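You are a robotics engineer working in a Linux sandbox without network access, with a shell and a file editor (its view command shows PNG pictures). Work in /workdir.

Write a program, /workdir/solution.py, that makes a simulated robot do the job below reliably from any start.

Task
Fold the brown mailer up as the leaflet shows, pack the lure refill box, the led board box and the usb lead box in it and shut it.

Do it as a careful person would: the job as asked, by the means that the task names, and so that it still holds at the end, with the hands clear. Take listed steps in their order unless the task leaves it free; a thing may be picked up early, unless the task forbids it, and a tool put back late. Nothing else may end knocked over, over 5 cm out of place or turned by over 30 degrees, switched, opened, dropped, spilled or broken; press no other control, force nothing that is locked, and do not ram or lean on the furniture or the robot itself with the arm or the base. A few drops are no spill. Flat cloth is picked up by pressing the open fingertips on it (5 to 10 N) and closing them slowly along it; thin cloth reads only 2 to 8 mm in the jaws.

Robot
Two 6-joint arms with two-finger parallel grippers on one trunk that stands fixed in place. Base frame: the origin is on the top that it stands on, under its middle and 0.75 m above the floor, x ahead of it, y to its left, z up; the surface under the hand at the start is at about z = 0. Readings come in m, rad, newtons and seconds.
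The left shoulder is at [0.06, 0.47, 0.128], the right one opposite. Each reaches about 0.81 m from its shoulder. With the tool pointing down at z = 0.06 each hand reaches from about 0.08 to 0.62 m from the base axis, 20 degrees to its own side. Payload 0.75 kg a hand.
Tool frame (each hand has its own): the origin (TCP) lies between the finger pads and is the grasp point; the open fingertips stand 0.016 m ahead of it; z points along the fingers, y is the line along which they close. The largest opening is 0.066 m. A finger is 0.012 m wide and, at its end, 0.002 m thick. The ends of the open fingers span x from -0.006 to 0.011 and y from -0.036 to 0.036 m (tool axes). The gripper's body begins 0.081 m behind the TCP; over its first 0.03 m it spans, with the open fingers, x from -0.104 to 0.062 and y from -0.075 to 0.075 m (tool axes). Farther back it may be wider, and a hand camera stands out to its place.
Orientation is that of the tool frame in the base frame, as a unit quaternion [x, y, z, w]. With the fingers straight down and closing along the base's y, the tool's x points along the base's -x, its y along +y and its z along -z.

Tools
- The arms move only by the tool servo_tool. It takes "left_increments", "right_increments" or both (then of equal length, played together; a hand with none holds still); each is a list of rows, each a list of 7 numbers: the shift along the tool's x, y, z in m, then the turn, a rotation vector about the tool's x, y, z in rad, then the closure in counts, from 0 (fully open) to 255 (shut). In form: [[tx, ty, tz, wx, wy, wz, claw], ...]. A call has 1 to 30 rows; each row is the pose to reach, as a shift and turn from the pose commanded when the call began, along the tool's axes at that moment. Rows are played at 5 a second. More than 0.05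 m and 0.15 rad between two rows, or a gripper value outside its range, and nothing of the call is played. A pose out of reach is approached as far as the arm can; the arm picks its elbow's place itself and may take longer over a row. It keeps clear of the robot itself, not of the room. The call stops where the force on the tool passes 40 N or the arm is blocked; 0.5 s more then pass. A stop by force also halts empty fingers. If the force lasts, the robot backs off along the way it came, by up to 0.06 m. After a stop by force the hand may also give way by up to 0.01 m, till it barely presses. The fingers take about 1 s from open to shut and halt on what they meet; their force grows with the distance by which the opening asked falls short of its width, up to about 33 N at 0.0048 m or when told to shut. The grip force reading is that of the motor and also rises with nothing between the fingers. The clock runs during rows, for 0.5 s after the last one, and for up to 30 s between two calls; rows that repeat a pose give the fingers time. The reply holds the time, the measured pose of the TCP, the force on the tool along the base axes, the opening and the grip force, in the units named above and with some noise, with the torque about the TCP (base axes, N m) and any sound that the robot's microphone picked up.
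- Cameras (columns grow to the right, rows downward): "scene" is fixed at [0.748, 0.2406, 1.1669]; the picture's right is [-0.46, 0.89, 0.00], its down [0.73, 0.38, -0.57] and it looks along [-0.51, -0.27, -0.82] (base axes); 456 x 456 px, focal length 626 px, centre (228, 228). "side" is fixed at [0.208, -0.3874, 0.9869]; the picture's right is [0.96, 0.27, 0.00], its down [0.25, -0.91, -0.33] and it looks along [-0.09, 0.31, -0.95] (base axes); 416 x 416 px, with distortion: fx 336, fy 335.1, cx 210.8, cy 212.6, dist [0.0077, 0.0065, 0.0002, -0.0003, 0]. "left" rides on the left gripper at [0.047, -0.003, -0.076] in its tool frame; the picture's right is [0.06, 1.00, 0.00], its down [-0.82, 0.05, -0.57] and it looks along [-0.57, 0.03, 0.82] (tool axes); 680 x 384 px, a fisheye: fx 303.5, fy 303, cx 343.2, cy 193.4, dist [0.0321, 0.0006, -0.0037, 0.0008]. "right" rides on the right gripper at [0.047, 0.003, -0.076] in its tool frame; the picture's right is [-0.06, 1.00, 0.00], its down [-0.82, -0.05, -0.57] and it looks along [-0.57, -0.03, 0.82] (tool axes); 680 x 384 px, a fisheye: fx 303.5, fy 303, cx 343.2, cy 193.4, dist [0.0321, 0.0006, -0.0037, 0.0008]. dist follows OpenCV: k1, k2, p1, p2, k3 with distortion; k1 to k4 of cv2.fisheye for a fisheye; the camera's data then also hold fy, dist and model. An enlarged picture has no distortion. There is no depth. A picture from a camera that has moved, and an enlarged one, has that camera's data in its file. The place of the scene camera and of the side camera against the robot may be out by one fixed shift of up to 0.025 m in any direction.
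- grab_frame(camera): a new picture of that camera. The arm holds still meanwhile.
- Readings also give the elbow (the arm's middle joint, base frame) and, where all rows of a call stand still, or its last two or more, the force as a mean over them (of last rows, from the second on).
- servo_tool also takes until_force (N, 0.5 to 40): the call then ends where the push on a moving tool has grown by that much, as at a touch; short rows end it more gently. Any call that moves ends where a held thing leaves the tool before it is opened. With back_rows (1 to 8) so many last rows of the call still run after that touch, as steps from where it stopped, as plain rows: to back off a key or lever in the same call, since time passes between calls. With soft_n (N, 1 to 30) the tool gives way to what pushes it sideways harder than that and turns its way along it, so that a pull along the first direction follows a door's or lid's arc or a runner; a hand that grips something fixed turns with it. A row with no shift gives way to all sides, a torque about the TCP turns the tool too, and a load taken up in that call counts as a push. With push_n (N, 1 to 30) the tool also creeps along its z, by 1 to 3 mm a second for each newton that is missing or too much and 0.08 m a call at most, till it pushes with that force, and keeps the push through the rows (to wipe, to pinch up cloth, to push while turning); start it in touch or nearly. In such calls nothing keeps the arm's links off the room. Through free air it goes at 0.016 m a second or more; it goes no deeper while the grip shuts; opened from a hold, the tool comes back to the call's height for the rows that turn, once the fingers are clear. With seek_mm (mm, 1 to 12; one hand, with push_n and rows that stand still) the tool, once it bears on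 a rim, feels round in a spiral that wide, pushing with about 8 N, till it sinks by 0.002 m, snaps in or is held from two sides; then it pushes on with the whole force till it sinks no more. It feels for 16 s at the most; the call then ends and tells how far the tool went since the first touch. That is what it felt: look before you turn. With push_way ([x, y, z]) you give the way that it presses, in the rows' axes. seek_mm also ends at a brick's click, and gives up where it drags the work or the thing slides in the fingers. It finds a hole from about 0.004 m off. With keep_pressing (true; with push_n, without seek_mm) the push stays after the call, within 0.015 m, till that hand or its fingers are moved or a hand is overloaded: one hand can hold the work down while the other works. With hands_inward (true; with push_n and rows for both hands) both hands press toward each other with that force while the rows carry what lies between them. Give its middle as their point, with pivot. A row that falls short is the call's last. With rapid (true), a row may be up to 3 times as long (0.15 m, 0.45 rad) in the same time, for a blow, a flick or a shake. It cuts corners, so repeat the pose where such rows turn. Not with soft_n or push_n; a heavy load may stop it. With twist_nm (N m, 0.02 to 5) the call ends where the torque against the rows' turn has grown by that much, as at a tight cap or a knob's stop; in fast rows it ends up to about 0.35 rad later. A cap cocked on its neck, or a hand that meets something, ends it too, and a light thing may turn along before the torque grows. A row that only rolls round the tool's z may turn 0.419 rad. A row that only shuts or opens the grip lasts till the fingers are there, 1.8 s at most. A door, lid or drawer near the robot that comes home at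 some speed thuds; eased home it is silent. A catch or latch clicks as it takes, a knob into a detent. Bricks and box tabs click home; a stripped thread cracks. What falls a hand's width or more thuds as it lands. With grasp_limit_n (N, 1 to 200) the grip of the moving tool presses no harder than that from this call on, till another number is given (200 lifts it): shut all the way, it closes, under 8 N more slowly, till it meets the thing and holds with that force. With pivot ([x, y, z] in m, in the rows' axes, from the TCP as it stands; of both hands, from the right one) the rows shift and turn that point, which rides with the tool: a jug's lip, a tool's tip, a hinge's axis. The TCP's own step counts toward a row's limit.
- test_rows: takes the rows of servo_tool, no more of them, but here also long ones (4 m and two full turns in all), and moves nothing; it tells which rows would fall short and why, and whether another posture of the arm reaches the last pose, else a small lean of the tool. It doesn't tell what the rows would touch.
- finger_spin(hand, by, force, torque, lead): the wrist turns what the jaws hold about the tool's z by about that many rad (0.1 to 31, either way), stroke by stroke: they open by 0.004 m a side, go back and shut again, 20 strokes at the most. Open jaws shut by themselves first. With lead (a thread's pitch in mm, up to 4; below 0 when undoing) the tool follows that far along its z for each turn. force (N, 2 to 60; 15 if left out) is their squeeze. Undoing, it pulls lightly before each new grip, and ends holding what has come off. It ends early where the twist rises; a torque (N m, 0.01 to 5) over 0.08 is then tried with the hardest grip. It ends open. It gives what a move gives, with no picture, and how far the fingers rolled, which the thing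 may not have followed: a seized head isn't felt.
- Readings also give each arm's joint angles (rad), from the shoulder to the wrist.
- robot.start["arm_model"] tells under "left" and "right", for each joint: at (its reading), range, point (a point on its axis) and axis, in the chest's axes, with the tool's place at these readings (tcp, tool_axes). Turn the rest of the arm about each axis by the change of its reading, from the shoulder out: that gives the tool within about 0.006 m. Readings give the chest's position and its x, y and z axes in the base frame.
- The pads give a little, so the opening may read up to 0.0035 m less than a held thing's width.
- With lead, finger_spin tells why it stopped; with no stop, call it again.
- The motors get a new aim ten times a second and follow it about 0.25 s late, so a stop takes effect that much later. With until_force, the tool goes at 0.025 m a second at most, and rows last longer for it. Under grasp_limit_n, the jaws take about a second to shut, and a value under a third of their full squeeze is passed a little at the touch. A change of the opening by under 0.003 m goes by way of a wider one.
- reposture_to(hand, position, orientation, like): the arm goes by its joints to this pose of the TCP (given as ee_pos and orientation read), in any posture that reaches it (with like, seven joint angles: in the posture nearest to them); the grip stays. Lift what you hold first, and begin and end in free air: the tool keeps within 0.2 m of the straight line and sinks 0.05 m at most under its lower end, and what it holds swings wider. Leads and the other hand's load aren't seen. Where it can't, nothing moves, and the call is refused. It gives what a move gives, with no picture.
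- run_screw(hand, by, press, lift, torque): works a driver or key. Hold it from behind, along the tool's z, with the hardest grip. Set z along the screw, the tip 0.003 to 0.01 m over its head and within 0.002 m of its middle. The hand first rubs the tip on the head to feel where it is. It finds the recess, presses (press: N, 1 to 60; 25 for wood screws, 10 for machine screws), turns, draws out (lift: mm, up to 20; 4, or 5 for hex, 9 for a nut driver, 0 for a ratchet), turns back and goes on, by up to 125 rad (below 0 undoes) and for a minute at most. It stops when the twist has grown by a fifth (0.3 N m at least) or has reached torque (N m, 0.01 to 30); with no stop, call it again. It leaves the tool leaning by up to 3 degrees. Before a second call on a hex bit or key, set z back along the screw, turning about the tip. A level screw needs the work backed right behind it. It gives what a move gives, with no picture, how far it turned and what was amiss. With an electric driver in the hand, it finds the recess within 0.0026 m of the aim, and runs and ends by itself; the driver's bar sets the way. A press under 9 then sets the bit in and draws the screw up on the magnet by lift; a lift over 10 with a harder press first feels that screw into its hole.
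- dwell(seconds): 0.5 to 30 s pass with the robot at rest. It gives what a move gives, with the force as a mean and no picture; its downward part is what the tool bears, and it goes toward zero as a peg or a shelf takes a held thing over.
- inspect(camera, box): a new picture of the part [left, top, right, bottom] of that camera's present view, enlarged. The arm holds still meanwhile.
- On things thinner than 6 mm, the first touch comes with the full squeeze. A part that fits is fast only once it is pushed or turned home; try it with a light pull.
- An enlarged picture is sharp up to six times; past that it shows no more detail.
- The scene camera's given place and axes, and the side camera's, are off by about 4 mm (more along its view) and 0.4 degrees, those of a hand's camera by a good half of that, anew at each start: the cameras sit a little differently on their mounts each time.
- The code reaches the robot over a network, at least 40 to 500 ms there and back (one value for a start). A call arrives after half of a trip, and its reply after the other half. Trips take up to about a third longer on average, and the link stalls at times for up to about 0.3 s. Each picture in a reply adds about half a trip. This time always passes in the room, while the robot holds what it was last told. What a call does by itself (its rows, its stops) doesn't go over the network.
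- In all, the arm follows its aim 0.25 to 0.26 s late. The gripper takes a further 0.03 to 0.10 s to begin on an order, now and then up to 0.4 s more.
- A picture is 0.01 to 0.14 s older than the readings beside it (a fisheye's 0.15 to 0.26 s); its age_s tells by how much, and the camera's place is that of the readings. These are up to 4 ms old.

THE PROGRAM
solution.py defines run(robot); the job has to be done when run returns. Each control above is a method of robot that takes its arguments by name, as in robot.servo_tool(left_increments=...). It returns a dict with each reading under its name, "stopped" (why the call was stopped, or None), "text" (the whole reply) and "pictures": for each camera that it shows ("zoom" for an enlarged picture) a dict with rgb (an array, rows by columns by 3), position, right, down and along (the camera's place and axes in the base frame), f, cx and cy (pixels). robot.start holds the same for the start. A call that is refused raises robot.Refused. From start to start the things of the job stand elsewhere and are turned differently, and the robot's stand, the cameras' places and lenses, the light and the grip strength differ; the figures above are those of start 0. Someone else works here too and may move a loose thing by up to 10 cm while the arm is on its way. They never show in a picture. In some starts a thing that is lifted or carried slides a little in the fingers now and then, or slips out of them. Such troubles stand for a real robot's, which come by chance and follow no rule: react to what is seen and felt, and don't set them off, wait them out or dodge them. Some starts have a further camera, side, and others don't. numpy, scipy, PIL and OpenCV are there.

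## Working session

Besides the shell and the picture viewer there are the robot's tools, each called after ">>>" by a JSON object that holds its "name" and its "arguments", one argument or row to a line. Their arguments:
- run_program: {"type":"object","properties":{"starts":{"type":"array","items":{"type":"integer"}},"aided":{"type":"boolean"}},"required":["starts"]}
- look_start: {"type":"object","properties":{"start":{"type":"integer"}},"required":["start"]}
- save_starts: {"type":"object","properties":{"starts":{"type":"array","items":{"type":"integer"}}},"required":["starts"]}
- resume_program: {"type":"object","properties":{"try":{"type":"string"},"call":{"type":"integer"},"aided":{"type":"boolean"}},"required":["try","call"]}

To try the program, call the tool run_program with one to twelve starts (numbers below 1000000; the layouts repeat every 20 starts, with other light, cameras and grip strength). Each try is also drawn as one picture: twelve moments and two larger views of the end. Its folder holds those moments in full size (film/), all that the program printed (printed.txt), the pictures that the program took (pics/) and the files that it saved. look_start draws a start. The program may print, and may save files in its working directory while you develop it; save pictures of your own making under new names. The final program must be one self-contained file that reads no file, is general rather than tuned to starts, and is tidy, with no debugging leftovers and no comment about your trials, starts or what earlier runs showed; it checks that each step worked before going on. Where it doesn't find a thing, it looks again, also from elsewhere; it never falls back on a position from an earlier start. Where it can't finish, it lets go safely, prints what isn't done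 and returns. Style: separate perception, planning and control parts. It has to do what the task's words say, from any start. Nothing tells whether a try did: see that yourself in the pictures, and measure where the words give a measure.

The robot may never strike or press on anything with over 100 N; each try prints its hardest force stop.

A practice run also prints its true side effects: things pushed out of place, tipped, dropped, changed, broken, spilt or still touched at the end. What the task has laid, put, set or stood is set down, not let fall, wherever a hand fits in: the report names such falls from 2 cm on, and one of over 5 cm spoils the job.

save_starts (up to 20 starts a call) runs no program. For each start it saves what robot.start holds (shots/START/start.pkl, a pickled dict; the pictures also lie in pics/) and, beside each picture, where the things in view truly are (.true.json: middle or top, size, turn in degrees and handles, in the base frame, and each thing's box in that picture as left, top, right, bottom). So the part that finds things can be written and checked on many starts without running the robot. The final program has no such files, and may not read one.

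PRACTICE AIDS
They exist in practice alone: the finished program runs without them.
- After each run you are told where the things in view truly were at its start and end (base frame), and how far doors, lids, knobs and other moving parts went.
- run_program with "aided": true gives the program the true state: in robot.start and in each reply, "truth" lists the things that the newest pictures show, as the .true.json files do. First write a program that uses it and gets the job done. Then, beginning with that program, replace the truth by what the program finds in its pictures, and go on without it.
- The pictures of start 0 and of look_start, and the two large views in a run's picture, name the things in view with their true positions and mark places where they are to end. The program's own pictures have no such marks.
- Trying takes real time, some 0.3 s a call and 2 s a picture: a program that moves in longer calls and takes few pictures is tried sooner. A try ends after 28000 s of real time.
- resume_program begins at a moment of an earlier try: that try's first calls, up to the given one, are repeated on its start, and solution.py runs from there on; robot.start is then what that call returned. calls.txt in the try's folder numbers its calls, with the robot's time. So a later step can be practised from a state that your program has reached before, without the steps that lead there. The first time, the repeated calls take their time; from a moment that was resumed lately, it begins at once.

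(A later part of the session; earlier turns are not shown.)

```bash
cd /workdir; cat src/f_control.py src/g_job.py; cat exp.py
```

```text
# ======================================================================================
# Control
# ======================================================================================

class Trouble(Exception):
    """A step did not go as it should."""


Row = namedtuple("Row", "q opening force squeeze", defaults=(NO_FORCE, 0.0))


class Servo:
    """One soft arm: turns wanted joint angles into commands that allow for sag, friction and a push."""

    FRICTION = vec(4, 14, 8.5, 4, 4.5, 4.5) * 1e-3
    STIFFNESS = vec(100, 265, 227, 30, 37, 20) * 1e3
    SAG = vec(0, 42, 28, 40, 30, 0) * 1e-6

    def __init__(self, side, reading):
        self.side, self.chain = side, Chain(side)
        self.read(reading)
        self.command = pose(np.diag([-1.0, 1, -1]), self.read_pose[:3, 3])
        self.bias, self.slack, self.friction = np.zeros(6), np.zeros(6), self.FRICTION.copy()
        self.aim, self.grip, self.push, self.squeeze = self.read_q, OPEN, NO_FORCE, 0.0
        self.asked = OPEN

    def read(self, reading):
        side = self.side
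        self.read_pose = pose(Rotation.from_quat(reading[side + "_orientation"]).as_matrix(),
                              1000 * np.array(reading[side + "_ee_pos"]))
        self.read_q = self.joints_for(self.read_pose)
        self.opening = 1000 * reading[side + "_opening"]
        self.force = np.array(reading.get(side + "_mean force", reading[side + "_force"]))

    def joints_for(self, read_pose):
        return solve_joints(inverse(self.chain.nominal) @ read_pose)

    @property
    def q(self):
        return self.read_q + self.chain.zeros

    @property
    def tool(self):
        return self.chain.tool(self.q)

    @property
    def wanted(self):
        """The true joint angles that the last row asked for."""
        return self.aim + self.chain.zeros

    def droop(self, q, force=NO_FORCE):
        """How far the command must lead the joints to carry the hand and to push with this force."""
        T, elbow, wrist, hinges = links(q)
        origins = np.array([0 * elbow, 0 * elbow, elbow, wrist, wrist, wrist])
        weight = np.cross(hinges, apply(T, -120 * Z) - origins)[:, 2]
        return self.SAG * weight + self.bias + np.cross(hinges, apply(T, TIP * Z) - origins) @ force / self.STIFFNESS

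    def commands(self, rows):
        """The rows with the pose to command for each; rows are repeated where one step would be too long."""
        out, before, last = [], self.read_q, self.command
        for row in rows:
            q = row.q - self.chain.zeros
            self.slack = np.clip(self.slack + (q - before) / 0.0015, -1, 1)
            T = self.chain.nominal @ links(q + self.droop(q, row.force) + self.friction * self.slack)[0]
            step = difference(last, T)
            count = int(max(np.linalg.norm(step[:3]) / 47, np.linalg.norm(step[3:]) / 0.143)) + 1
            out += [(row, nudged(last, step * (i + 1) / count)) for i in range(count)]
            before, last = q, T
        return out

    def closure(self, row):
        """The gripper's count for a row. Small changes are left out, as the jaws would open to make them."""
        asked = float(np.clip(row.opening - row.squeeze, 0, OPEN))
        if abs(asked - self.asked) > 3.5 or asked in (0, OPEN):
            self.asked = asked
        return 255 * (1 - self.asked / OPEN)

    def lead(self):
        return wrap(self.joints_for(self.command) - self.read_q) - self.droop(self.read_q)

    def learn(self, q_before):
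        """After a move through free air, bring sag and friction nearer to what the joints did."""
        miss = (self.lead() - self.friction * self.slack) * (np.abs(self.slack) > 0.99)
        miss = np.clip(miss, -0.01, 0.01) * (np.abs(self.read_q - q_before) > 0.002)
        self.bias += 0.35 * miss
        self.friction = np.clip(self.friction + 0.2 * miss * self.slack, 0.5 * self.FRICTION, 1.6 * self.FRICTION)
        self.take_up_slack()

    def take_up_slack(self):
        self.slack = np.clip(self.lead() / self.friction, -1, 1)


class Driver:
    """Plays paths on the robot and keeps its latest readings."""

    def __init__(self, robot):
        self.robot = robot
        self.arms = {side: Servo(side, robot.start) for side in SHOULDERS}
        self.heard = ""

    def note(self, reply):
        for arm in self.arms.values():
            arm.read(reply)
        return reply

    def play(self, side, rows, free=False, **options):
        """Play the rows; tells whether the arm got through all of them."""
        arm = self.arms[side]
        commands = arm.commands(rows)
        for part in np.array_split(np.arange(len(commands)), -(-len(commands) // 30)):
            (chunk, poses), q_before = zip(*(commands[i] for i in part)), arm.read_q
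            steps = [inverse(arm.command) @ T for T in poses]
            increments = [[*(T[:3, 3] / 1000).tolist(), *rotvec(T).tolist(), arm.closure(row)] for T, row in zip(steps, chunk)]
            reply = self.note(self.robot.servo_tool(**{side + "_increments": increments}, **options))
            self.heard += reply["text"]
            arm.command, arm.aim = poses[-1], chunk[-1].q - arm.chain.zeros
            arm.grip, arm.push, arm.squeeze = chunk[-1][1:]
            if reply["stopped"] or "out of reach" in reply["text"]:
                for halted in self.arms.values() if reply["stopped"] else [arm]:
                    halted.command, halted.aim, halted.push = halted.read_pose, halted.read_q, NO_FORCE
                    halted.take_up_slack()
                return False
        if free:
            arm.learn(q_before)
        return True

    def swing(self, side, waypoints, opening, squeeze=0.0):
        """Move through free air, straight in joint space from waypoint to waypoint."""
        arm = self.arms[side]
        path = joint_path([arm.wanted, *waypoints], 30, 0.12)
        return self.play(side, [Row(q, opening, NO_FORCE, squeeze) for q in path[1:]], free=True)

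    def follow(self, side, keys, stride=12.0, hold=0, **options):
        """Move the tool in straight lines through the keys."""
        arm = self.arms[side]
        keys = dense([Key(arm.chain.tool(arm.wanted), arm.grip, arm.push, arm.squeeze), *keys], stride, 0.1)[1:]
        rows = [Row(arm.chain.joints(key.tool), *key[1:]) for key in keys]
        return self.play(side, rows + rows[-1:] * hold, **options)


# ======================================================================================
# The job
# ======================================================================================

RAISED = vec(0, -0.6, 1.6, 0, 2.05, 0)
COMFORTABLE = 2.0


class Bench:
    """Moves the arms about safely and looks at things; holds what is known of the scene."""

    def __init__(self, robot):
        self.robot, self.driver = robot, Driver(robot)
        self.arms = self.driver.arms
        self.calibration, self.room, self.mailer = Calibration(), Room(), None
        self.fixed = {name: View(picture, name) for name, picture in robot.start["pictures"].items()
                      if name not in SHOULDERS}
        self.lenses = {side: View(robot.start["pictures"][side], side, arm.read_q) for side, arm in self.arms.items()}
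        self.rng = np.random.default_rng(1)

    def posture(self, side):
        arm = self.arms[side]
        return arm.chain, arm.q, arm.opening

    def surroundings(self, side):
        card = card_points(self.mailer.frames()) if self.mailer else np.zeros((0, 3))
        other = self.arms[OTHER[side]]
        return Surroundings(self.arms[side].chain, self.room, card, Body(other.chain, other.q[None], other.opening))

    def travel(self, side, goal, opening=OPEN):
        arm = self.arms[side]
        waypoints = self.surroundings(side).route(arm.wanted, goal, max(opening, arm.grip))
        if waypoints is None:
            raise Trouble(f"no free way for the {side} arm")
        if not self.driver.swing(side, waypoints, opening):
            raise Trouble(f"the {side} arm was held up on its way")

    def parked(self, side):
        """The arm drawn up high, with its camera toward the mailer."""
        way = self.mailer.place[:3, 3] - SHOULDERS[side] if self.mailer else X
        return RAISED + vec(np.arctan2(way[1], way[0]), 0, 0, 0, 0, 0)

    def park(self, *sides):
        for side in sides:
            if np.abs(self.arms[side].wanted - self.parked(side)).max() > 0.25:
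                self.travel(side, self.parked(side))

    def shoot(self, source, points=None):
        """A view from a camera; enlarged round the points, if any are given."""
        if points is None:
            picture = self.robot.grab_frame(camera=source)["pictures"][source]
        else:
            whole = self.fixed.get(source) or self.lenses[source]
            camera = whole.pose
            if source in SHOULDERS:
                camera = self.arms[source].tool @ inverse(Chain(source).tool(whole.read_q)) @ whole.read_pose
            pixels = whole.project(points, camera)
            low, high = pixels.min(0), pixels.max(0)
            half = np.clip(0.56 * (high - low).max(), 40, min(whole.size) / 2)
            middle = np.clip((low + high) / 2, half, np.array(whole.size) - half)
            box = [int(v) for v in (*(middle - half), *(middle + half))]
            picture = self.robot.inspect(camera=source, box=box)["pictures"]["zoom"]
        view = View(picture, source, self.arms[source].read_q if source in SHOULDERS else None)
        view.pose = self.calibration.camera(view)
        view.hide_robot([self.posture(side) for side in SHOULDERS], source)
        return view

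    def calibrate(self):
        """Look at the flat blank from many postures and learn where hands and cameras truly are."""
        def use(view):
            self.calibration.sight(view, self.mailer)
            self.mailer = self.calibration.solve(self.mailer)
            for name, arm in self.arms.items():
                arm.chain = Chain(name, self.calibration.errors[name])

        for source in self.fixed:
            use(self.shoot(source, card_points(self.mailer.frames())))
        for side, arm in self.arms.items():
            visited = []
            while self.calibration.count(side) < 7:
                if len(visited) == 14:
                    raise Trouble(f"the {side} hand's camera does not make out the blank")
                self.travel(side, self.fresh_viewpoint(side, visited))
                visited.append(arm.q)
                use(self.shoot(side))
            self.park(side)

    def fresh_viewpoint(self, side, visited):
        """A free posture that shows the blank and differs most from the visited ones."""
        chain, around = self.arms[side].chain, self.surroundings(side)
        targets = apply(self.mailer.place, self.rng.uniform((-70, -20, 0), (70, 110, 0), (3000, 3)))
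        farthest = 300 if visited else 380
        q = viewpoints(chain, targets, (farthest - 110, farthest), (0, 55), len(targets), self.rng)
        scale = vec(3, 2, 2, 1.5, 1.5, 0.7)
        novelty = cdist(q * scale, np.array(visited) * scale).min(1) if visited else -np.abs(q - self.parked(side)).sum(1)
        for candidate in q[np.argsort(-np.minimum(novelty, 2.2) - 0.2 * self.rng.random(len(q)))]:
            if around.gaps(candidate[None], OPEN)[0] > 55:
                return candidate
        raise Trouble(f"the {side} hand cannot get a look at the blank")

    @property
    def chains(self):
        return {side: arm.chain for side, arm in self.arms.items()}

    @property
    def shape(self):
        return Shape(self.mailer.folds)

    def expect(self, changes):
        self.mailer = Mailer(self.mailer.place, self.shape.but(changes).folds)

    def prepare(self, make_step):
        """Plan a step; where it would be awkward or impossible, slide the mailer to a better place first."""
        for slides_left in range(4, -1, -1):
            step = make_step(self.shape)
            plan = step.choose(self.chains, self.room, self.mailer.place)
            if plan and plan.cost < COMFORTABLE + 0.5 * (4 - slides_left):
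                return plan
            way = None
            if slides_left and self.shape.degrees("front") > 40:
                slides = Slides(self.shape, self.mailer.place, self.chains, self.room)
                way = slides.toward(step, plan.cost - 0.4 if plan else np.inf)
            if way is None:
                break
            self.slide(*way)
            self.observe()
        if plan is None:
            raise Trouble("the arms cannot get at the mailer for the next step")
        return plan

    def slide(self, grip, places):
        """Pinch the front wall and slide the mailer through the places."""
        self.park(OTHER[grip.side])
        self.approach(grip)
        self.play(grip, "grip", hold=3, grasp_limit_n=200)
        if not 0.3 < self.arms[grip.side].opening < 8:
            places = places[:1]
        self.driver.follow(grip.side, [grip.keys(pose(p=Z) @ place, "grip")[0] for place in places], 16)
        self.mailer = self.mailer.moved(places[-1])
        self.play(grip, "open", "leave")

    def approach(self, choice):
        if np.abs(self.arms[choice.side].wanted - choice.joints[0]).max() > 0.01:
            self.travel(choice.side, choice.joints[0], choice.strokes.openings[0])
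        self.play(choice, "near", hold=1)

    def play(self, choice, *legs, stride=9.0, **options):
        return self.driver.follow(choice.side, choice.keys(self.mailer.place, *legs), stride, **options)

    def take(self, hold):
        self.approach(hold)
        self.play(hold, "set")

    def let_go(self, hold):
        self.driver.follow(hold.side, hold.keys(self.mailer.place, "near")[::-1])

    def assume_done(self, work):
        self.mailer = Mailer(self.mailer.place, work.strokes.phases[-1].shape.folds)

    def scissor(self, name, places, lean, shut=False, wait=0):
        """One stroke of the scissors; tells whether the panel stayed in the grip."""
        work = self.prepare(lambda shape: Step(scissors(shape, name, places, lean, shut))).work
        self.park(OTHER[work.side])
        self.approach(work)
        self.play(work, "set", hold=1)
        self.play(work, "grip", hold=3, grasp_limit_n=25 if shut else 13.5 if self.shape.degrees(name) < 12 else 18)
        self.play(work, "fold", hold=2)
        held = shut or self.arms[work.side].opening > self.arms[work.side].grip - 9
        if wait:
            self.robot.dwell(seconds=wait)
        self.play(work, "open", hold=1)
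        self.play(work, "leave")
        if held:
            self.assume_done(work)
        return held

    def two_handed(self, make_step, wait=0):
        """Play a stroke while the other hand holds the mailer."""
        _, work, hold = self.prepare(make_step)
        legs = {phase.leg for phase in work.strokes.phases}
        self.park(work.side)
        self.take(hold)
        self.approach(work)
        if "grip" in legs:
            self.play(work, "grip", hold=3, grasp_limit_n=200)
        self.play(work, "fold", hold=2)
        if "finish" in legs:
            self.let_go(hold)
            self.park(hold.side)
            self.play(work, "finish", stride=6, hold=4, grasp_limit_n=200)
        if wait:
            self.robot.dwell(seconds=wait)
        self.play(work, "back", "open", "leave")
        self.assume_done(work)
        if "finish" not in legs:
            self.let_go(hold)
from harness import *
def hull(b,place0):
    pts=[apply(place0,CARD_POINTS)[:,:2]]+[[(60+dx,s*470+dy) for dx in(-200,90) for dy in (-90,90)] for s in(-1,1)]
    for T,h in((b.room.board,BOARD_SIZE/2),(b.room.leaflet,LEAFLET_SIZE/2)):
        pts.append(apply(T,[(h[0]*i,h[1]*j,0) for i in(-1,1) for j in(-1,1)])[:,:2])
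    P=Polygon(np.vstack(pts)); P.offsets+=40; return P
def notes(c): w=c.strokes.ways; return c.side[0].upper()+':'+','.join(f'{n[:3]}={w[n][c.index]:g}' for n in w.dtype.names)
class Dev(Bench):
    k=0
    def observe(b,*names):
        b.park('left','right'); n0=b.robot.n
        V=[b.shoot(c,card_points(b.mailer.frames())) for c in (*b.fixed,'left','right')]
        fresh=lambda n: b.robot.truth.get(tname(n),{}).get('n',0)>n0
        for n in names:
            for c in b.fixed:
                if not fresh(n): b.shoot(c,apply(b.mailer.place,b.shape.at(n,vec(0,60,30,30),vec(0,0,-40,40)+(np.mean(PANELS[n].outline,0)-PANELS[n].hinge[:2])@PANELS[n].axis[:2])))
        before=b.mailer
        b.mailer=b.mailer.folded({n:rad(b.robot.truth[tname(n)]['now']) for n in CREASES if fresh(n)}); m=b.mailer; F=V[:len(b.fixed)]
        def unpack(x): return Mailer(m.place@planar(*x),m.folds),[v.pose for v in F]
        f=fit_best(F,unpack,vec(8,8,.06),30,20); b.mailer=unpack(f.x)[0]
        log('  seen: moved',(f.x*vec(1,1,57.3)).round(1),'share',round(f.share,2),b.robot.angles())
        pickle.dump((V,before,b.mailer,names,dict(b.robot.truth)),open(f'o{b.robot.n}.pkl','wb'))
        sheet([v.rgb[:,:,::-1].astype(np.uint8) for v in V],f'o{b.robot.n}.png',4,480)
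    def prepare(b,mk):
        t=time.process_time(); p=Bench.prepare(b,mk)
        log(' plan',round(p.cost,2),*[notes(c) for c in p[1:] if c],f'{time.process_time()-t:.0f}s'); return p
    def slide(b,grip,places):
        log(' slide',notes(grip),xyt(places[0]),'->',xyt(places[-1]),len(places)); Bench.slide(b,grip,places)
    def play(b,c,*legs,**o):
        r=Bench.play(b,c,*legs,**o)
        if not r or set(legs)&b.loud: show(b,c.side,'+'.join(legs)+('' if r else ' STOPPED'))
        if {'fold','finish'}&set(legs) and b.snaps: keep(b,b.shoot('scene',apply(b.mailer.place,[(x,y,z) for x in(-150,150) for y in(-80,80) for z in (0,120)])),f'f{b.robot.n}'); log('   ',b.robot.angles())
        return r
    loud={'fold','finish'}; snaps=False
def resume(robot,run,n):
    b=begin(robot,run,n,Dev)
    for a in b.arms.values(): a.squeeze=getattr(a,'squeeze',0); a.asked=getattr(a,'asked',a.grip)
    if not hasattr(b,'lenses'): b.lenses={s:b.calibration.lenses[s][0] for s in SHOULDERS}
    if getattr(b.room,'table',None) is None: b.room=Room(b.room.board,b.room.leaflet); b.room.table=hull(b,b.mailer.place)
    return b
def side_holds(S,push=16): return presses(S,(-135,-110,110,135),(-30,30),push)
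def lid_lifts(S,top=100):
    t=max(S.degrees('tuck'),44)
    way=[S.but({'back':a,'lid':l,'tuck':k}) for a,l,k in((0,0,t),(15,6,t-5),(35,10,t-20),(55,12,10),(78,13,5),(top,14,0))]
    return Step(pinches(S,'tuck',(-40,0,40),way,[S.but({'back':a,'lid':4,'tuck':k}) for a,k in((80,10),(settled(top),15))],pull=2),side_holds(S,20))
def back_pushes(S,a=140): return Step(pushes(S,'back',a,'lid',(12,40),(-55,55)),side_holds(S))
def ear_pushes(S,n,s,a=155):
    return Step(pushes(S,(n,s),a,(n,s),(36,),[np.dot(PANELS[n,s].axis,Y)*(1 if n[0]=='b' else -1)*y for y in(82,96)]),presses(S,-s*vec(0,60,120),(-25,25),18))
def side_rolls(S,s): return Step(rolls(S,s),presses(S,-s*vec(38,48,56),(-22,-8,8,22),20,(0,8,16,26)))
def pads(b,side,name,tag):
    a=b.arms[side]; M=b.mailer.place; T=inverse(M)@a.tool; W=inverse(M)@a.chain.tool(a.wanted); P=PANELS[name]
    def loc(T,op): return sorted([(float(((p-P.hinge)@P.outward).round(1)),float(p[2].round(1))) for p in (apply(T,finger_end(op,f)) for f in(-1,1))])
    F=M[:3,:3].T@a.force
    log(f'  [{b.robot.n}] {tag} A,B',loc(T,a.opening),'want',loc(W,a.grip),'op',round(a.opening,1),'F out,up',round(F@P.outward),round(F[2]),b.robot.angles())
def loud_scissor(b,name,places,lean,pics=True):
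    work=b.prepare(lambda S:Step(scissors(S,name,places,lean))).work; b.park(OTHER[work.side]); b.approach(work)
    def see(tag):
        if pics: keep(b,b.shoot('scene',apply(b.mailer.place,b.shape.at(name,30,work.strokes.ways.along[work.index],10)),55),f'f{b.robot.n}')
        pads(b,work.side,name,tag)
    pads(b,work.side,name,'near')
    b.play(work,'set',hold=1); see('set')
    b.play(work,'grip',hold=3,grasp_limit_n=12.5); see('grip')
    b.play(work,'fold',hold=2); see('fold')
    b.play(work,'open'); pads(b,work.side,name,'open'); b.play(work,'leave'); b.observe()
def _gs(v):
    d=dict(v.__dict__); d['rgb']=d['rgb'].astype(np.uint8)
    for k in('light','brown','green'): d.pop(k,None)
    return d
def _ss(v,d):
    v.__dict__.update(d); v.rgb=v.rgb.astype(np.float32); s=cv2.GaussianBlur(v.rgb,(0,0),0.8)+8
    v.light=np.log(s.mean(2)); v.brown=np.log(s[...,0]/s[...,2]); v.green=np.log(s[...,1]/np.sqrt(s[...,0]*s[...,2]))
View.__getstate__=_gs; View.__setstate__=_ss
def crease(b,name,places,target):
    for k in range(4):
        for j in range(4):
            if b.shape.degrees(name)>=target: break
            log('   held',b.scissor(name,places,50))
        b.observe(name)
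        if b.shape.degrees(name)>=target-4: return
```

```bash
cd /workdir; cat src/d_vision.py; cat harness.py; cat o; cat t5.py
```

```text
# ======================================================================================
# Perception
# ======================================================================================

class View:
    """One picture with its lens and the pose that its camera is believed to have."""

    def __init__(self, picture, source=None, read_q=None):
        self.source, self.read_q = source, read_q
        self.rgb = picture["rgb"].astype(np.float32)
        self.focal = vec(picture["f"], picture.get("fy", picture["f"]))
        self.centre = vec(picture["cx"], picture["cy"]) - 0.5
        self.dist = picture.get("dist")
        self.fisheye = picture.get("model") == "fisheye"
        u, _, vt = np.linalg.svd(np.column_stack([picture[k] for k in ("right", "down", "along")]))
        self.pose = self.read_pose = pose(u @ vt, 1000 * np.asarray(picture["position"]))
        self.size = self.rgb.shape[1::-1]
        smooth = cv2.GaussianBlur(self.rgb, (0, 0), 0.8) + 8
        self.light = np.log(smooth.mean(2))
        self.brown = np.log(smooth[..., 0] / smooth[..., 2])
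        self.green = np.log(smooth[..., 1] / np.sqrt(smooth[..., 0] * smooth[..., 2]))
        self.usable = cv2.erode((smooth.max(2) > 22).astype(np.uint8), np.ones((5, 5)))

    def project(self, points, camera=None):
        p = apply(inverse(self.pose if camera is None else camera), points)
        if self.fisheye:
            r = np.hypot(p[..., 0], p[..., 1]) + 1e-9
            t = np.arctan2(r, p[..., 2])
            scale = t * np.polyval([*self.dist[::-1], 1], t * t) / r
        else:
            scale = 1 / np.maximum(p[..., 2], 1)
            if self.dist is not None:
                r2 = (p[..., 0] ** 2 + p[..., 1] ** 2) * scale ** 2
                scale = scale * (1 + self.dist[0] * r2 + self.dist[1] * r2 * r2)
        return self.centre + self.focal * p[..., :2] * scale[..., None]

    def rays(self, pixels):
        m = (np.asarray(pixels, float) - self.centre) / self.focal
        r = np.linalg.norm(m, axis=-1, keepdims=True) + 1e-9
        t = r
        for _ in range(4 if self.dist is not None else 0):
            t = r / np.polyval([*self.dist[:4 if self.fisheye else 2][::-1], 1], t * t)
        t = t if self.fisheye else np.arctan(t)
        return np.concatenate([m / r * np.sin(t), np.cos(t)], -1) @ self.pose[:3, :3].T

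    def hide_robot(self, arms, own=None, border=4):
        """Mark what the robot covers. arms holds a chain, joint angles and opening for each arm."""
        columns, rows = (np.arange(0, n, 4) + 1.5 for n in self.size)
        rays, eye = self.rays(np.stack(np.meshgrid(columns, rows), -1)), self.pose[:3, 3]
        covered = np.zeros(rays.shape[:2], bool)
        balls = [(POLE_LOW + share * (POLE_HIGH - POLE_LOW), POLE_RADIUS + 5) for share in np.linspace(0, 1, 36)]
        balls += [(25 * Z, FOOT_RADIUS + 6), (60 * Z, FOOT_RADIUS), (POLE_HIGH, 110)]
        for chain, q, opening in arms:
            balls += [(SHOULDERS[chain.side] * vec(1, 1, 0.6), BASE_RADIUS + 15)]
            balls += list(zip(chain.spheres(q), ARM_RADII)) * (chain.side != own)
            T = chain.tool(q)
            pieces = slice(0, len(FINGERS) + 1 if chain.side == own else None)
            for normals, offsets in zip(PIECE_NORMALS[pieces] @ T[:3, :3].T, piece_offsets(opening)):
                slope = rays @ normals.T
                t = (offsets - normals @ (eye - T[:3, 3])) / (slope + 1e-12)
                covered |= np.where(slope < 0, t, 0).max(-1).clip(0) < np.where(slope > 0, t, np.inf).min(-1)
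        for centre, radius in balls:
            reach = np.linalg.norm(centre - eye)
            covered |= rays @ (centre - eye) > np.sqrt(max(reach ** 2 - radius ** 2, 0))
        covered = cv2.resize(covered.astype(np.uint8), self.size, interpolation=cv2.INTER_NEAREST)
        self.usable &= 1 - cv2.dilate(covered, np.ones((2 * border + 1,) * 2))

    @staticmethod
    def sample(layer, pixels, outside=0):
        grid = pixels.reshape(-1, pixels.shape[-2], 2).astype(np.float32)
        return cv2.remap(layer, grid, None, cv2.INTER_LINEAR, borderValue=outside).reshape(pixels.shape[:-1])


Edges = namedtuple("Edges", "panel point outward crease")


def make_edges(spacing=5.0):
    """Points along the cut edges and creases of the blank, and round its four slots."""
    rows = []

    def trace(index, a, b, outward):
        count = max(1, int(np.linalg.norm(b - a) / spacing))
        for share in (np.arange(count) + 0.5) / count:
            p = a + share * (b - a)
            joined = [i for i, other in enumerate(PANELS.values()) if other.beyond(p + 0.3 * outward) < 0]
            name = NAMES[index]
            notch = name == "front" and abs(p[0]) < 14 and p[1] < -100
            tab = name[0] == "inner" and abs(p[0]) > INNER_END - 1 and 16 < abs(p[1]) < 43
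            if not notch and not tab:
                rows.append((index, vec(*p, CARD / 2), vec(*outward, 0), bool(joined)))

    for index, panel in enumerate(PANELS.values()):
        for a, b, outward in zip(panel.outline, np.roll(panel.outline, -1, 0), panel.normals):
            trace(index, a, b, outward)
    return Edges(*map(np.array, zip(*rows)))


EDGES = make_edges()


def first_hit(frames, eye, targets):
    """Which panel each ray from the eye through a target meets first, and at what share of the way."""
    share = np.full(len(targets), np.inf)
    which = np.full(len(targets), -1)
    for index, name in enumerate(NAMES):
        back = inverse(frames[name])
        origin, ways = apply(back, eye), (targets - eye) @ back[:3, :3].T
        t = (CARD / 2 - origin[2]) / (ways[:, 2] + 1e-12)
        hit = (t > 0) & (t < share) & (PANELS[name].beyond(origin[:2] + t[:, None] * ways[:, :2]) < 0)
        share[hit], which[hit] = t[hit], index
    return which, share


def outline_in(view, frames):
    """The edge points that should stand out against the surroundings in this view.

    Gives their panels, their places in the blank, their pixels and the outward normals in the picture.
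    """
    T = np.array([frames[name] for name in NAMES])[EDGES.panel]
    R, eye = T[:, :3, :3], view.pose[:3, 3]
    points = np.einsum("nij,nj->ni", R, EDGES.point) + T[:, :3, 3]
    outward, normal = np.einsum("nij,nj->ni", R, EDGES.outward), R[:, :, 2]
    tangent = np.cross(outward, normal)
    away = unit(np.cross(tangent, points - eye))
    away *= np.sign(np.sum(away * outward, 1))[:, None]
    rim = np.sign(np.sum(away * normal, 1))[:, None] * CARD / 2
    points = points + rim * normal
    keep = (first_hit(frames, eye, points + 0.8 * away)[0] < 0) & (first_hit(frames, eye, points + 4 * away)[0] < 0)
    pixels = view.project(points)
    along = unit(view.project(points + tangent) - pixels)
    across = np.column_stack([along[:, 1], -along[:, 0]])
    across *= np.sign(np.sum(across * (view.project(points + away) - pixels), 1))[:, None]
    keep &= view.sample(view.usable, pixels[None])[0] > 0
    return EDGES.panel[keep], (EDGES.point + rim * Z)[keep], pixels[keep], across[keep]


def find_steps(view, pixels, across, reach):
    """Along each normal, the offset and height of the likeliest step from card to not card."""
    offsets = np.arange(-reach - 3, reach + 3.1, 0.5)
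    line = pixels[:, None] + offsets[:, None] * across[:, None]
    brown = view.sample(view.brown, line, np.nan)
    step = -ndimage.gaussian_filter1d(brown, 2.0, axis=1, order=1) * 6.5
    clear = ndimage.minimum_filter1d(view.sample(view.usable, line), 9, axis=1) > 0
    step = np.where(clear & np.isfinite(step), step, 0)[:, 5:-5]
    offsets = offsets[5:-5]
    peak = np.zeros_like(step, bool)
    peak[:, 1:-1] = (step[:, 1:-1] >= step[:, :-2]) & (step[:, 1:-1] > step[:, 2:])
    peak[:, 1:-1] &= (step[:, :-2] > 0) & (step[:, 2:] > 0)
    best = np.argmax(np.where(peak, np.minimum(step, 0.25), 0) * np.exp(-0.5 * (offsets / reach) ** 2), 1)
    best = np.clip(best, 1, len(offsets) - 2)
    rows = np.arange(len(best))
    before, at, after = step[rows, best - 1], step[rows, best], step[rows, best + 1]
    fine = 0.25 * (before - after) / np.minimum(before - 2 * at + after, -1e-9)
    return offsets[best] + np.clip(fine, -0.25, 0.25), np.where(peak[rows, best], at, 0)


Fit = namedtuple("Fit", "x covariance met share")


def fit_outline(views, unpack, spread, reaches, start=None):
    """Find the parameters for which the mailer's outline lies on the edges in the views.

    unpack turns parameters into a Mailer and one camera pose per view; spread is their prior
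    deviation from zero. Gives the parameters, their covariance and the share of edges that were met.
    """
    x = np.zeros(len(spread)) if start is None else start.copy()

    def pixels_of(params, matches):
        mailer, cameras = unpack(params)
        frames = mailer.frames()
        T = np.array([frames[name] for name in NAMES])
        return np.concatenate([
            np.sum((view.project(np.einsum("nij,nj->ni", T[panel, :3, :3], flat) + T[panel, :3, 3], camera)
                    - seen) * across, 1)
            for view, camera, (panel, flat, seen, across) in zip(views, cameras, matches)])

    for reach in reaches:
        mailer, cameras = unpack(x)
        frames, matches, expected = mailer.frames(), [], 0
        for view, camera in zip(views, cameras):
            view.pose = camera
            panel, flat, pixels, across = outline_in(view, frames)
            offset, height = find_steps(view, pixels, across, reach) if len(pixels) else (np.zeros(0),) * 2
            good = height > 0.06
            matches.append((panel[good], flat[good], (pixels + offset[:, None] * across)[good], across[good]))
            expected += len(pixels)
        miss = pixels_of(x, matches)
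        J = np.column_stack([(pixels_of(x + d, matches) - miss) / 1e-3 for d in np.diag(1e-3 * spread)])
        step = np.zeros(len(x))
        for scale in np.geomspace(reach, max(reach / 4, 0.8), 5):
            weight = 1 / (1 + ((miss + J @ step) / scale) ** 2) ** 2 / max(reach / 3, 1.0) ** 2
            information = J.T @ (weight[:, None] * J) + np.eye(len(x))
            step = -np.linalg.solve(information, J.T @ (weight * miss) + x / spread)
        x = x + step * spread
    for view, camera in zip(views, unpack(x)[1]):
        view.pose = camera
    met = np.sum(np.abs(miss + J @ step) < 1.5)
    return Fit(x, np.linalg.inv(information) * np.outer(spread, spread), met, met / max(expected, 1))


def fit_best(views, unpack, spread, tries, reach):
    """fit_outline from the likeliest of several starts drawn from the prior."""
    def agreement(x):
        mailer, cameras = unpack(x)
        frames, total = mailer.frames(), 0
        for view, camera in zip(views, cameras):
            view.pose = camera
            _, _, pixels, across = outline_in(view, frames)
            if len(pixels):
                sides = pixels[:, None] + reach * vec(-0.8, -0.3, 0.3, 0.8)[:, None] * across[:, None]
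                steps = view.sample(view.brown, sides) @ vec(1, 1, -1, -1) / 2
                total += np.sum((np.clip(steps, -0.25, 0.25) - 0.03) * view.sample(view.usable, sides).min(1))
        return total

    starts = [np.zeros(len(spread))]
    if tries:
        draws = np.random.default_rng(0).normal(0, spread, (tries, len(spread)))
        starts += sorted(draws, key=agreement)[-3:]
    reaches = [*np.geomspace(reach, 3, 6), 2.5, 2]
    best = None
    for start in starts:
        fit = fit_outline(views, unpack, spread, reaches, start)
        best = fit if best is None or fit.met * fit.share > best.met * best.share else best
        if best.share > 0.85:
            break
    for view, camera in zip(views, unpack(best.x)[1]):
        view.pose = camera
    return best


# ---- Calibration of arms and cameras against the flat blank ----

Sighting = namedtuple("Sighting", "source read_q read_pose relative weights")
TIP_CORNERS = np.array([(7.6, -33.3, TIP), (7.6, 33.3, TIP)])
FIXED_SPREAD = vec(12, 12, 12, .006, .006, .006)
SIGHTING_NOISE = vec(.4, .4, .4, .0012, .0012, .0012)


def find_tips(view, mount):
    """The pixels of the far corners of the open fingertips in a hand camera's view."""
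    found = []
    for expected, inward in zip(view.project(TIP_CORNERS, mount), (1, -1)):
        window = expected + np.stack(np.meshgrid(*[np.arange(-22, 22, 0.25)] * 2), -1)
        grey = view.sample(view.rgb.mean(2), window)
        finger = np.percentile(grey, 6)
        level = min((finger + np.percentile(grey, 65)) / 2, 1.5 * finger + 15)
        _, regions = cv2.connectedComponents((grey < level).astype(np.uint8))
        dark = window[regions == np.bincount(regions[grey <= finger]).argmax()]
        found.append(dark[np.argsort(dark @ vec(inward, -1))[-6:]].mean(0))
    return np.array(found)


class Calibration:
    """The errors of both arms and of the fixed cameras, as far as the sightings tell them."""

    SPREADS = {"left": Chain.SPREAD, "right": Chain.SPREAD, "scene": FIXED_SPREAD, "side": FIXED_SPREAD}

    def __init__(self):
        self.errors = {source: 0 * spread for source, spread in self.SPREADS.items()}
        self.sightings = []
        self.lenses, self.tips = {}, {side: [] for side in SHOULDERS}

    def camera(self, shot, errors=None):
        errors = (errors or self.errors)[shot.source]
        if shot.source in SHOULDERS:
            return Chain(shot.source, errors).camera(shot.read_q, shot.read_pose)
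        return nudged(shot.read_pose, errors)

    def count(self, source):
        return sum(sighting.source == source for sighting in self.sightings)

    def sight(self, view, blank):
        """Fit one view of the flat blank and keep what it tells; gives the fit."""
        guess, rough = self.camera(view), self.count(view.source) < 3
        spread = vec(10, 10, 10, .07, .07, .07) * (1 if rough else 0.5)
        if view.source in SHOULDERS:
            reach, mount = 30, inverse(Chain(view.source).tool(view.read_q)) @ view.read_pose
            self.lenses[view.source] = view, mount
            self.tips[view.source].append(find_tips(view, mount))
        else:
            reach, spread = 16, vec(12, 12, 12, .012, .012, .012)
        fit = fit_best([view], lambda x: (blank, [nudged(guess, x)]), spread, 200 if rough else 40, reach)
        if fit.share > 0.7 and fit.met > 50:
            weights = np.linalg.cholesky(np.linalg.inv(fit.covariance + np.diag(SIGHTING_NOISE ** 2))).T
            self.sightings.append(Sighting(view.source, view.read_q, view.read_pose, inverse(blank.place) @ view.pose, weights))
        return fit

    def solve(self, blank):
        """Adjust all errors and the blank's place to the sightings; gives the blank."""
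        spread = np.concatenate([*self.SPREADS.values(), [20, 20, 0.05]])
        cuts = np.cumsum([len(s) for s in self.SPREADS.values()])

        def unpack(z):
            *errors, (x, y, yaw) = np.split(z * spread, cuts)
            return dict(zip(self.SPREADS, errors)), nudged(blank.place, vec(x, y, 0, 0, 0, yaw))

        def misses(z):
            errors, place = unpack(z)
            blanks = [s.weights @ difference(self.camera(s, errors), place @ s.relative) for s in self.sightings]
            tips = [2 * (view.project(TIP_CORNERS, nudged(mount, errors[side][12:])) - np.median(self.tips[side], 0)).ravel()
                    for side, (view, mount) in self.lenses.items()]
            return np.concatenate([z, *blanks, *tips])

        start = np.concatenate([*self.errors.values(), np.zeros(3)]) / spread
        self.errors, place = unpack(optimize.least_squares(misses, start, loss="soft_l1", f_scale=3, max_nfev=8).x)
        return blank.moved(place)


# ---- The things on the table, found by laying their shapes over what the views show ----

CELL = 8.0
GRID = np.stack(np.meshgrid(np.arange(-704, 900, CELL), np.arange(-800, 801, CELL), indexing="ij"), -1)
STENCIL = np.stack(np.meshgrid(*[np.arange(-40, 41) * CELL] * 2, indexing="ij"), -1)
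BOARD_SIZE, LEAFLET_SIZE = vec(130, 280, 12), vec(420, 193, 265)


def ramp(values, zero, one):
    return np.clip((values - zero) / (one - zero), 0, 1)


def on_grid(view, layer, height):
    """A layer of the view as it falls on the level plane at this height, and where it can be trusted."""
    points = np.dstack([GRID, np.full(GRID.shape[:2], height)])
    pixels = view.project(points)
    steep = unit(view.pose[:3, 3] - points)[..., 2] > 0.3
    ahead = unit(points - view.pose[:3, 3]) @ view.pose[:3, 2] > 0.3
    return view.sample(layer, pixels), view.sample(view.usable, pixels) * steep * ahead


def shades(view):
    """How much each pixel looks like card, white paper, a printed box and the bare table, from 0 to 1."""
    near = (np.abs(GRID[..., 0] - 150) < 280) & (np.abs(GRID[..., 1]) < 420)
    (brown, seen), (light, _), (green, _) = (on_grid(view, layer, 0) for layer in (view.brown, view.light, view.green))
    seen = (seen > 0) & near
    if seen.sum() < 200:
        return dict.fromkeys(("card", "white", "print", "table"), np.zeros_like(view.brown))
    seen &= np.abs(brown - np.percentile(brown[seen], 25)) < 0.06
    brown, green = view.brown - np.median(brown[seen]), view.green - np.median(green[seen])
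    light = view.light - np.median(light[seen])
    white = ramp(light, 0.2, 0.35) * ramp(np.abs(brown), 0.17, 0.1)
    return {"card": ramp(brown, 0.15, 0.3) * ramp(np.abs(green), 0.2, 0.12),
            "white": white,
            "print": np.maximum(ramp(np.hypot(np.minimum(brown, 0), 2 * green), 0.2, 0.4), white),
            "table": ramp(np.hypot(brown, 2 * green), 0.14, 0.07) * ramp(light, 0.35, 0.22)}


def evidence(views, shade, height):
    """From -1 to 1 for each cell at this height: whether the views show the shade there."""
    total, count = 0, 0
    for view in views:
        values, seen = on_grid(view, view.shades[shade], height)
        total, count = total + (2 * values - 1) * seen, count + seen
    return (total / np.maximum(count, 1.5)).astype(np.float32)


def best_place(layers, turns=360):
    """Where stencils match their evidence best; each layer is (evidence, weight of a point in the thing's frame)."""
    shape, middle = (256, 256), len(STENCIL) // 2
    spectra = fft.rfft2(np.array([layer for layer, _ in layers]), shape)
    stencils = np.array([weight(STENCIL) for _, weight in layers], np.float32)
    stencils /= np.abs(stencils).sum()
    best = (-np.inf, None)
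    for degrees in range(0, turns, 3):
        M = cv2.getRotationMatrix2D((middle, middle), degrees, 1)
        turned = np.array([cv2.warpAffine(stencil, M, stencil.shape) for stencil in stencils])
        score = fft.irfft2(np.sum(spectra * np.conj(fft.rfft2(turned, shape)), 0), shape)
        score = np.roll(score, (middle, middle), (0, 1))[:GRID.shape[0], :GRID.shape[1]]
        cell = np.unravel_index(score.argmax(), score.shape)
        best = max(best, (score[cell], planar(*GRID[cell], rad(degrees))), key=lambda found: found[0])
    return best


def beyond_blank(xy):
    return np.min([panel.beyond(xy) for panel in PANELS.values()], 0)


def beyond_box(points, half):
    return (np.abs(points) - half).max(-1)


def band(distance, low, high):
    return 1.0 * ((distance > low) & (distance <= high))


def find_blank(views):
    def stencil(xy):
        distance = beyond_blank(xy)
        return band(distance, -99, 0) - 1.5 * band(distance, 3, 24)

    return best_place([(evidence(views, "card", CARD), stencil)])


def find_board(views, mailer):
    off_blank = beyond_blank(apply(inverse(mailer.place), np.dstack([GRID, 0 * GRID[..., 0]]))[..., :2]) > 8
    half = BOARD_SIZE[:2] / 2
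    printed = (evidence(views, "print", 28) + 0.4) * off_blank.astype(np.float32)
    bare = evidence(views, "table", 6) * off_blank.astype(np.float32)
    return best_place([
        (evidence(views, "card", 12) * off_blank.astype(np.float32), lambda xy: 1.5 * band(beyond_box(xy, half), -10, 0)),
        (printed, lambda xy: band(beyond_box(xy, half), -99, -24)),
        (bare, lambda xy: band(beyond_box(xy, half), 6, 22) - 0.5 * band(beyond_box(xy, half), -99, 0))], 180)


def find_leaflet(views):
    width, depth, height = LEAFLET_SIZE

    def face(z):
        def stencil(xy):
            strip = np.abs(xy[..., 1] - depth * (z / height - 0.5)) < 12
            return strip * (band(np.abs(xy[..., 0]), -1, width / 2) - 2 * band(np.abs(xy[..., 0]), width / 2 + 8, width / 2 + 40))
        return evidence(views, "white", z), stencil

    def foreground(xy):
        return band(xy[..., 1], -depth / 2 - 48, -depth / 2 - 6) * (np.abs(xy[..., 0]) < width / 2)

    return best_place([*map(face, (16, 50, 110, 170, 240)), (-evidence(views, "white", 0), foreground),
                       (evidence(views, "table", 0), foreground)])
"""dev harness: from harness import *; b=begin(robot[,run,n]); mark(b,name)"""
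import os
os.environ.setdefault('OMP_NUM_THREADS','1')
from dev import *
import dev,builtins,time,traceback
def log(*a):
    with open('out.txt','a') as f: builtins.print(*a,file=f)
dev.print=log
def short(n): return ''.join(w[0] for w in n.split()).upper()
def self_heard(r): return {k:v for k,v in r.items() if 'sound' in k or 'hear' in k or 'micro' in k}
class Spy:
    def __init__(s,robot,n=0):
        s.robot=robot; s.start=robot.start; s.Refused=robot.Refused; s.n=n; s.truth={}; s.see(robot.start); s.t=robot.start.get('time',0); s.verbose=True
    def see(s,r):
        for t in s.truth.values(): t['old']=True
        for t in r.get('truth',[]): s.truth[t['name'].replace('brown mailer ','')]=dict(t,n=s.n)
    def __getattr__(s,name):
        def f(**k):
            s.n+=1; r=getattr(s.robot,name)(**k); s.see(r); s.t=r.get('time',s.t)
            if name in('servo_tool','dwell'):
                ex=[l for l in r['text'].split('\n') if not l.startswith(('time','left_','right_','chest','left joints','right joints','stops so far'))]
                if self_heard(r): log('   HEARD',s.n,self_heard(r))
                if ex: log('   TEXT',s.n,[e[:170] for e in ex])
            return r
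        return f
    def angles(s):
        if 'brown mailer' not in s.truth: return ''
        m=s.truth['brown mailer']
        return '| '+' '.join(f"{short(n)}={t['now']:.0f}{'?' if t.get('n',0)<s.n-1 else ''}" for n,t in sorted(s.truth.items()) if 'now' in t and abs(t['now'])>1.5)+f" | {[round(1000*c) for c in m['centre']]} {m['yaw']:.0f} t{m['tilt']}"
def mark(b,name):
    r=b.robot; b.robot=b.driver.robot=None
    os.makedirs('st',exist_ok=True); pickle.dump((b,r.truth),open(f'st/{r.n}.pkl','wb')); b.robot=b.driver.robot=r
    log(f'== {name} call {r.n} t={r.t:.0f} cpu={time.process_time():.0f}',r.angles())
def begin(robot,run=None,n=0,cls=None):
    r=Spy(robot,n)
    if run is None: return (cls or Bench)(r)
    b,tr=pickle.load(open(glob.glob(f'/workdir/runs/{run}*/st/{n}.pkl')[0],'rb')); r.truth={**tr,**r.truth}
    b.robot=b.driver.robot=r
    if cls: b.__class__=cls
    return b
def keep(b,v,name,m=None,k=1):
    cv2.imwrite(name+'.png',overlay(v,m,k) if m else v.rgb[:,:,::-1].astype(np.uint8)); pickle.dump((v,b.mailer,dict(b.robot.truth)),open(name+'.pkl','wb'))
def snap(b,name,cam='scene',at=(0,20,40),r=190):
    v=b.shoot(cam,apply(b.mailer.place,at),r); keep(b,v,name); return v
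def show(b,side,tag='',finger=0):
    a=b.arms[side]; M=b.mailer.place; T=a.tool
    log(f'[{b.robot.n}] {tag} {side[0]} tip',apply(inverse(M)@T,(0,finger*a.opening/2,TIP)).round(1),'err',(M[:3,:3].T@(T[:3,3]-a.chain.tool(a.wanted)[:3,3])).round(1),'F',(M[:3,:3].T@a.force).round(0),'op',round(a.opening,1),b.robot.angles())
def plan(b,strokes,holds=None):
    t=time.process_time(); strokes=list(strokes); holds=list(holds) if holds else None
    r=choose(strokes,holds,b.chains,b.room,b.mailer.place)
    if r is None: log('NO PLAN',[len(reachable(strokes,c,b.mailer.place)) for c in b.chains.values()],sum(bool(s.sound) for s in strokes)); raise Trouble('no plan')
    for c in r:
        if c: log('  plan',c.side,round(c.cost,2),c.stroke.notes,round(time.process_time()-t,1))
    return r
def stepwise(b,c,cuts,tag='',finger=0,stride=10.):
    keys=c.stroke.placed(b.mailer.place); b.travel(c.side,c.joints[0],keys[0].opening); i=1
    for j in list(cuts)+[len(keys)]:
        ok=b.driver.follow(c.side,keys[i:j],stride); show(b,c.side,f'{tag}{j-1}',finger); i=j
        if not ok: return False
    return True
LONG={'front':'front wall','back':'back wall','lid':'lid','tuck':'tuck flap','front ear':'front ear','back ear':'back ear','wing':'lid wing','outer':'outer wall','top':'wall top','inner':'inner wall'}
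def tname(n): return LONG[n] if isinstance(n,str) else ('left ','right ')[n[1]>0]+LONG[n[0]]
def true_folds(b):
    for c in b.fixed: b.robot.grab_frame(camera=c)
    b.mailer=b.mailer.folded({n:rad(b.robot.truth[tname(n)]['now']) for n in CREASES if tname(n) in b.robot.truth}); log('  truth',b.robot.angles())
#!/bin/bash
d=$(ls -d /workdir/runs/* | sort | tail -1); echo $d; cut -c1-${W:-260} $d/out.txt; tail -8 $d/printed.txt | cut -c1-200
if [ $# -gt 0 ]; then python3 - "$@" <<F
import sys; sys.path.insert(0,'/workdir')
from lib import *
import glob
fs=[]
for a in sys.argv[3:]: fs+=sorted(glob.glob('$d/'+a+'.png'),key=os.path.getmtime)
sheet(fs,'/workdir/my/g.png',int(sys.argv[1]),int(sys.argv[2]))
F
fi
from exp import *
import exp,harness; exp.log=harness.log=builtins.print
def load(run,n):
    b,_=pickle.load(open(glob.glob(f'/workdir/runs/{run}*/st/{n}.pkl')[0],'rb'))
    if getattr(b.room,'table',None) is None: b.room=Room(b.room.board,b.room.leaflet); b.room.table=hull(b,b.mailer.place)
    return b
def test(b,mk,name='',slide=True):
    t=time.time(); S=b.shape; st=mk(S); t1=time.time()-t
    p=st.choose(b.chains,b.room,b.mailer.place); t2=time.time()-t; N=len(st.strokes.ways)
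    print(name,N,'sound %.2f'%np.mean([st.strokes.sound(i) for i in np.random.default_rng(0).permutation(N)[:100]]),'here',p and round(p.cost,2),f'{t1:.1f} {t2:.1f}s')
    if slide and (not p or p.cost>COMFORTABLE):
      for _ in range(3):
        t=time.time(); sl=Slides(S,b.mailer.place,b.chains,b.room); t2=time.time()-t; w=sl.toward(st,p.cost-.4 if p else np.inf)
        if not w: print('  no slide',len(sl.cells)); break
        b.mailer=b.mailer.moved(w[1][-1]); p=st.choose(b.chains,b.room,b.mailer.place)
        print('  slide',notes(w[0]),len(w[1]),xyt(w[1][-1]),p and round(p.cost,2),f'{t2:.1f} {time.time()-t:.1f}s')
        if p: break
    if p: print('   ',*[notes(c) for c in p[1:] if c])
    b.mailer=Mailer(b.mailer.place,st.strokes.phases[-1].shape.folds)
    return p
from collections import Counter
def why(st,n=6):
  C=Counter()
  for i in range(0,len(st.ways),1+len(st.ways)//150):
    for k,(T,ph) in enumerate(zip(st.tools[i],st.phases)):
        pts,pan=ph.shape.cloud; g=hand_distances(T,ph.opening,pts)
        if ph.touching: g[:4,st.touches[pan]]=np.inf
        lo=hand_lows(T[None],ph.opening)[0]
        if lo[4:].min()<8 or lo.min()<-1.5: C[f'{k}{ph.leg} table']+=1
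        for x in {f"{k}{ph.leg} {'ffffPPcm'[j]} {NAMES[pan[g[j].argmin()]]}" for j in range(8) if g[j].min()<st.MARGINS[j]}: C[x]+=1
  print('  why',C.most_common(n))
def sounds(st,n=12):
  I=[i for i in np.argsort(st.costs) if st.sound(i)]; print('  sound',len(I),'of',len(st.ways),st.ways.dtype.names,[tuple(float(v) for v in st.ways[i]) for i in I[:n]])
def diag(b,st):
  P=b.mailer.place; print('  room',st.room_left(b.room,P[None]))
  for side,c in b.chains.items():
    W=[w for w in st.playable(st.strokes,c,P) if st.strokes.sound(w.index)]; Wf=[w for w in W if b.room.arm_gap(c,w.joints,w.strokes.openings,True).min()>10]
    print('  ',side,'work',len(W),len(Wf),[(round(w.cost,2),notes(w)) for w in Wf[:1]],end=' ')
    if st.holds is not None:
      o=b.chains[OTHER[side]]; H=[h for h in st.playable(st.holds,o,P) if st.hold_clears(h.index)]; print('holds',len(H),end=' ')
      if Wf and H:
        body=Body(c,Wf[0].joints[:st.held],st.strokes.openings[:st.held]); g=[body.gaps(Body(o,h.joints[-1:],st.holds.openings[-1:])) for h in H]; i=np.argmax([x.min() for x in g]); print('best',notes(H[i]),g[i].round(0),end='')
    print()
```

>>> {"name": "resume_program", "arguments": {
  "try": "024_start8",
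  "call": 74,
  "aided": true
}}

```text
start 8: the program crashed; ended at 1339 s after 413 calls; force stops 1, the hardest at 44 N; side effects: mailer is still touched; picture: runs/027_start8/film.png
truly, at the start (base frame, m): brown mailer middle [0.206, -0.016, 0.002], turned -109.0 degrees; lure refill box middle [0.133, -0.321, 0.02], turned -94.0 degrees; brown mailer inside top [0.21, -0.018, 0.003], turned -109.0 degrees; led board box middle [0.221, -0.322, 0.02], turned -91.0 degrees; usb lead box middle [0.309, -0.322, 0.021], turned -87.0 degrees; spares board middle [0.221, -0.322, 0.006], turned -91.0 degrees; brown mailer right lid wing middle [0.338, -0.172, 0.002], turned to 0.0 degrees (shut 90.0, open 0.0); brown mailer right back ear middle [0.251, -0.153, 0.002], turned to 0.0 degrees (shut 90.0, open 0.0); brown mailer right inner wall middle [0.143, -0.2, 0.002], turned to 0.0 degrees (shut 90.0, open 0.0); brown mailer left inner wall middle [0.269, 0.167, 0.002], turned to 0.0 degrees (shut 90.0, open 0.0); brown mailer right wall top middle [0.154, -0.168, 0.002], turned to 0.0 degrees (shut 90.0, open 0.0); brown mailer right outer wall middle [0.166, -0.135, 0.002], turned to -0.0 degrees (shut 90.0, open 0.0); brown mailer left wall top middle [0.258, 0.135, 0.002], turned to 0.0 degrees (shut 90.0, open 0.0); brown mailer lid middle [0.371, -0.073, 0.002], turned to -0.0 degrees (shut 90.0, open 0.0); brown mailer tuck flap middle [0.449, -0.099, 0.002], turned to -0.0 degrees (shut 90.0, open 0.0); brown mailer back wall middle [0.29, -0.045, 0.002], turned to -0.0 degrees (shut 90.0, open 0.0)
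truly, at the end (base frame, m): brown mailer middle [0.193, 0.063, 0.002], turned 122.0 degrees; lure refill box middle [0.133, -0.321, 0.02], turned -94.0 degrees; brown mailer inside top [0.189, 0.061, 0.003], turned 122.0 degrees; led board box middle [0.221, -0.322, 0.02], turned -91.0 degrees; usb lead box middle [0.309, -0.322, 0.021], turned -87.0 degrees; brown mailer right front ear middle [0.179, 0.164, 0.037], turned to 82.3 degrees (shut 90.0, open 0.0); brown mailer right outer wall middle [0.127, 0.17, 0.002], turned to 0.0 degrees (shut 90.0, open 0.0); brown mailer front wall middle [0.248, 0.097, 0.031], turned to 73.7 degrees (shut 90.0, open 0.0); brown mailer right back ear middle [0.076, 0.126, 0.03], turned to -1.0 degrees (shut 90.0, open 0.0); brown mailer right wall top middle [0.109, 0.199, 0.002], turned to 0.5 degrees (shut 90.0, open 0.0); brown mailer back wall middle [0.136, 0.028, 0.032], turned to 71.6 degrees (shut 90.0, open 0.0); brown mailer right inner wall middle [0.092, 0.227, 0.01], turned to 15.3 degrees (shut 90.0, open 0.0); brown mailer right lid wing middle [0.058, 0.104, 0.114], turned to 0.3 degrees (shut 90.0, open 0.0); brown mailer lid middle [0.113, 0.014, 0.114], turned to 0.3 degrees (shut 90.0, open 0.0); brown mailer left front ear middle [0.275, 0.007, 0.037], turned to 87.4 degrees (shut 90.0, open 0.0); brown mailer left outer wall middle [0.258, -0.043, 0.002], turned to 0.4 degrees (shut 90.0, open 0.0)
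truly, parts that move: brown mailer right lid wing turns from 90 (shut) to 0 (open) degrees: 0 at the start, 0 to 0.4 on the way, 0.3 at the end; brown mailer right back ear turns from 90 (shut) to 0 (open) degrees: 0 at the start, -5 to 0.4 on the way, -1 at the end; brown mailer right inner wall turns from 90 (shut) to 0 (open) degrees: 0 at the start, 0 to 58.4 on the way, 15.3 at the end; brown mailer left inner wall turns from 90 (shut) to 0 (open) degrees: 0 at the start, 0 to 68.8 on the way, 31.6 at the end; brown mailer right wall top turns from 90 (shut) to 0 (open) degrees: 0 at the start, -5.7 to 0.5 on the way, 0.5 at the end; brown mailer right outer wall turns from 90 (shut) to 0 (open) degrees: -0 at the start, -2.1 to 0.5 on the way, 0 at the end; brown mailer left wall top turns from 90 (shut) to 0 (open) degrees: 0 at the start, -1 to 1.6 on the way, 1 at the end; brown mailer lid turns from 90 (shut) to 0 (open) degrees: -0 at the start, -0.9 to 9.3 on the way, 0.3 at the end
Traceback (most recent call last):
  File "solution.py", line 12, in run
    b.two_handed(lambda S:ear_pushes(S,n,s),wait=3); b.observe((n,s),n[:-4])
    ~~~~~~~~~~~~^^^^^^^^^^^^^^^^^^^^^^^^^^^^^^^^^^^
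  File "/workdir/src/g_job.py", line 185, in two_handed
    self.approach(work)
    ~~~~~~~~~~~~~^^^^^^
  File "/workdir/src/g_job.py", line 146, in approach
    self.travel(choice.side, choice.joints[0], choice.strokes.openings[0])
    ~~~~~~~~~~~^^^^^^^^^^^^^^^^^^^^^^^^^^^^^^^^^^^^^^^^^^^^^^^^^^^^^^^^^^^
  File "/workdir/src/g_job.py", line 36, in travel
    raise Trouble(f"no free way for the {side} arm")
dev.Trouble: no free way for the right arm
```

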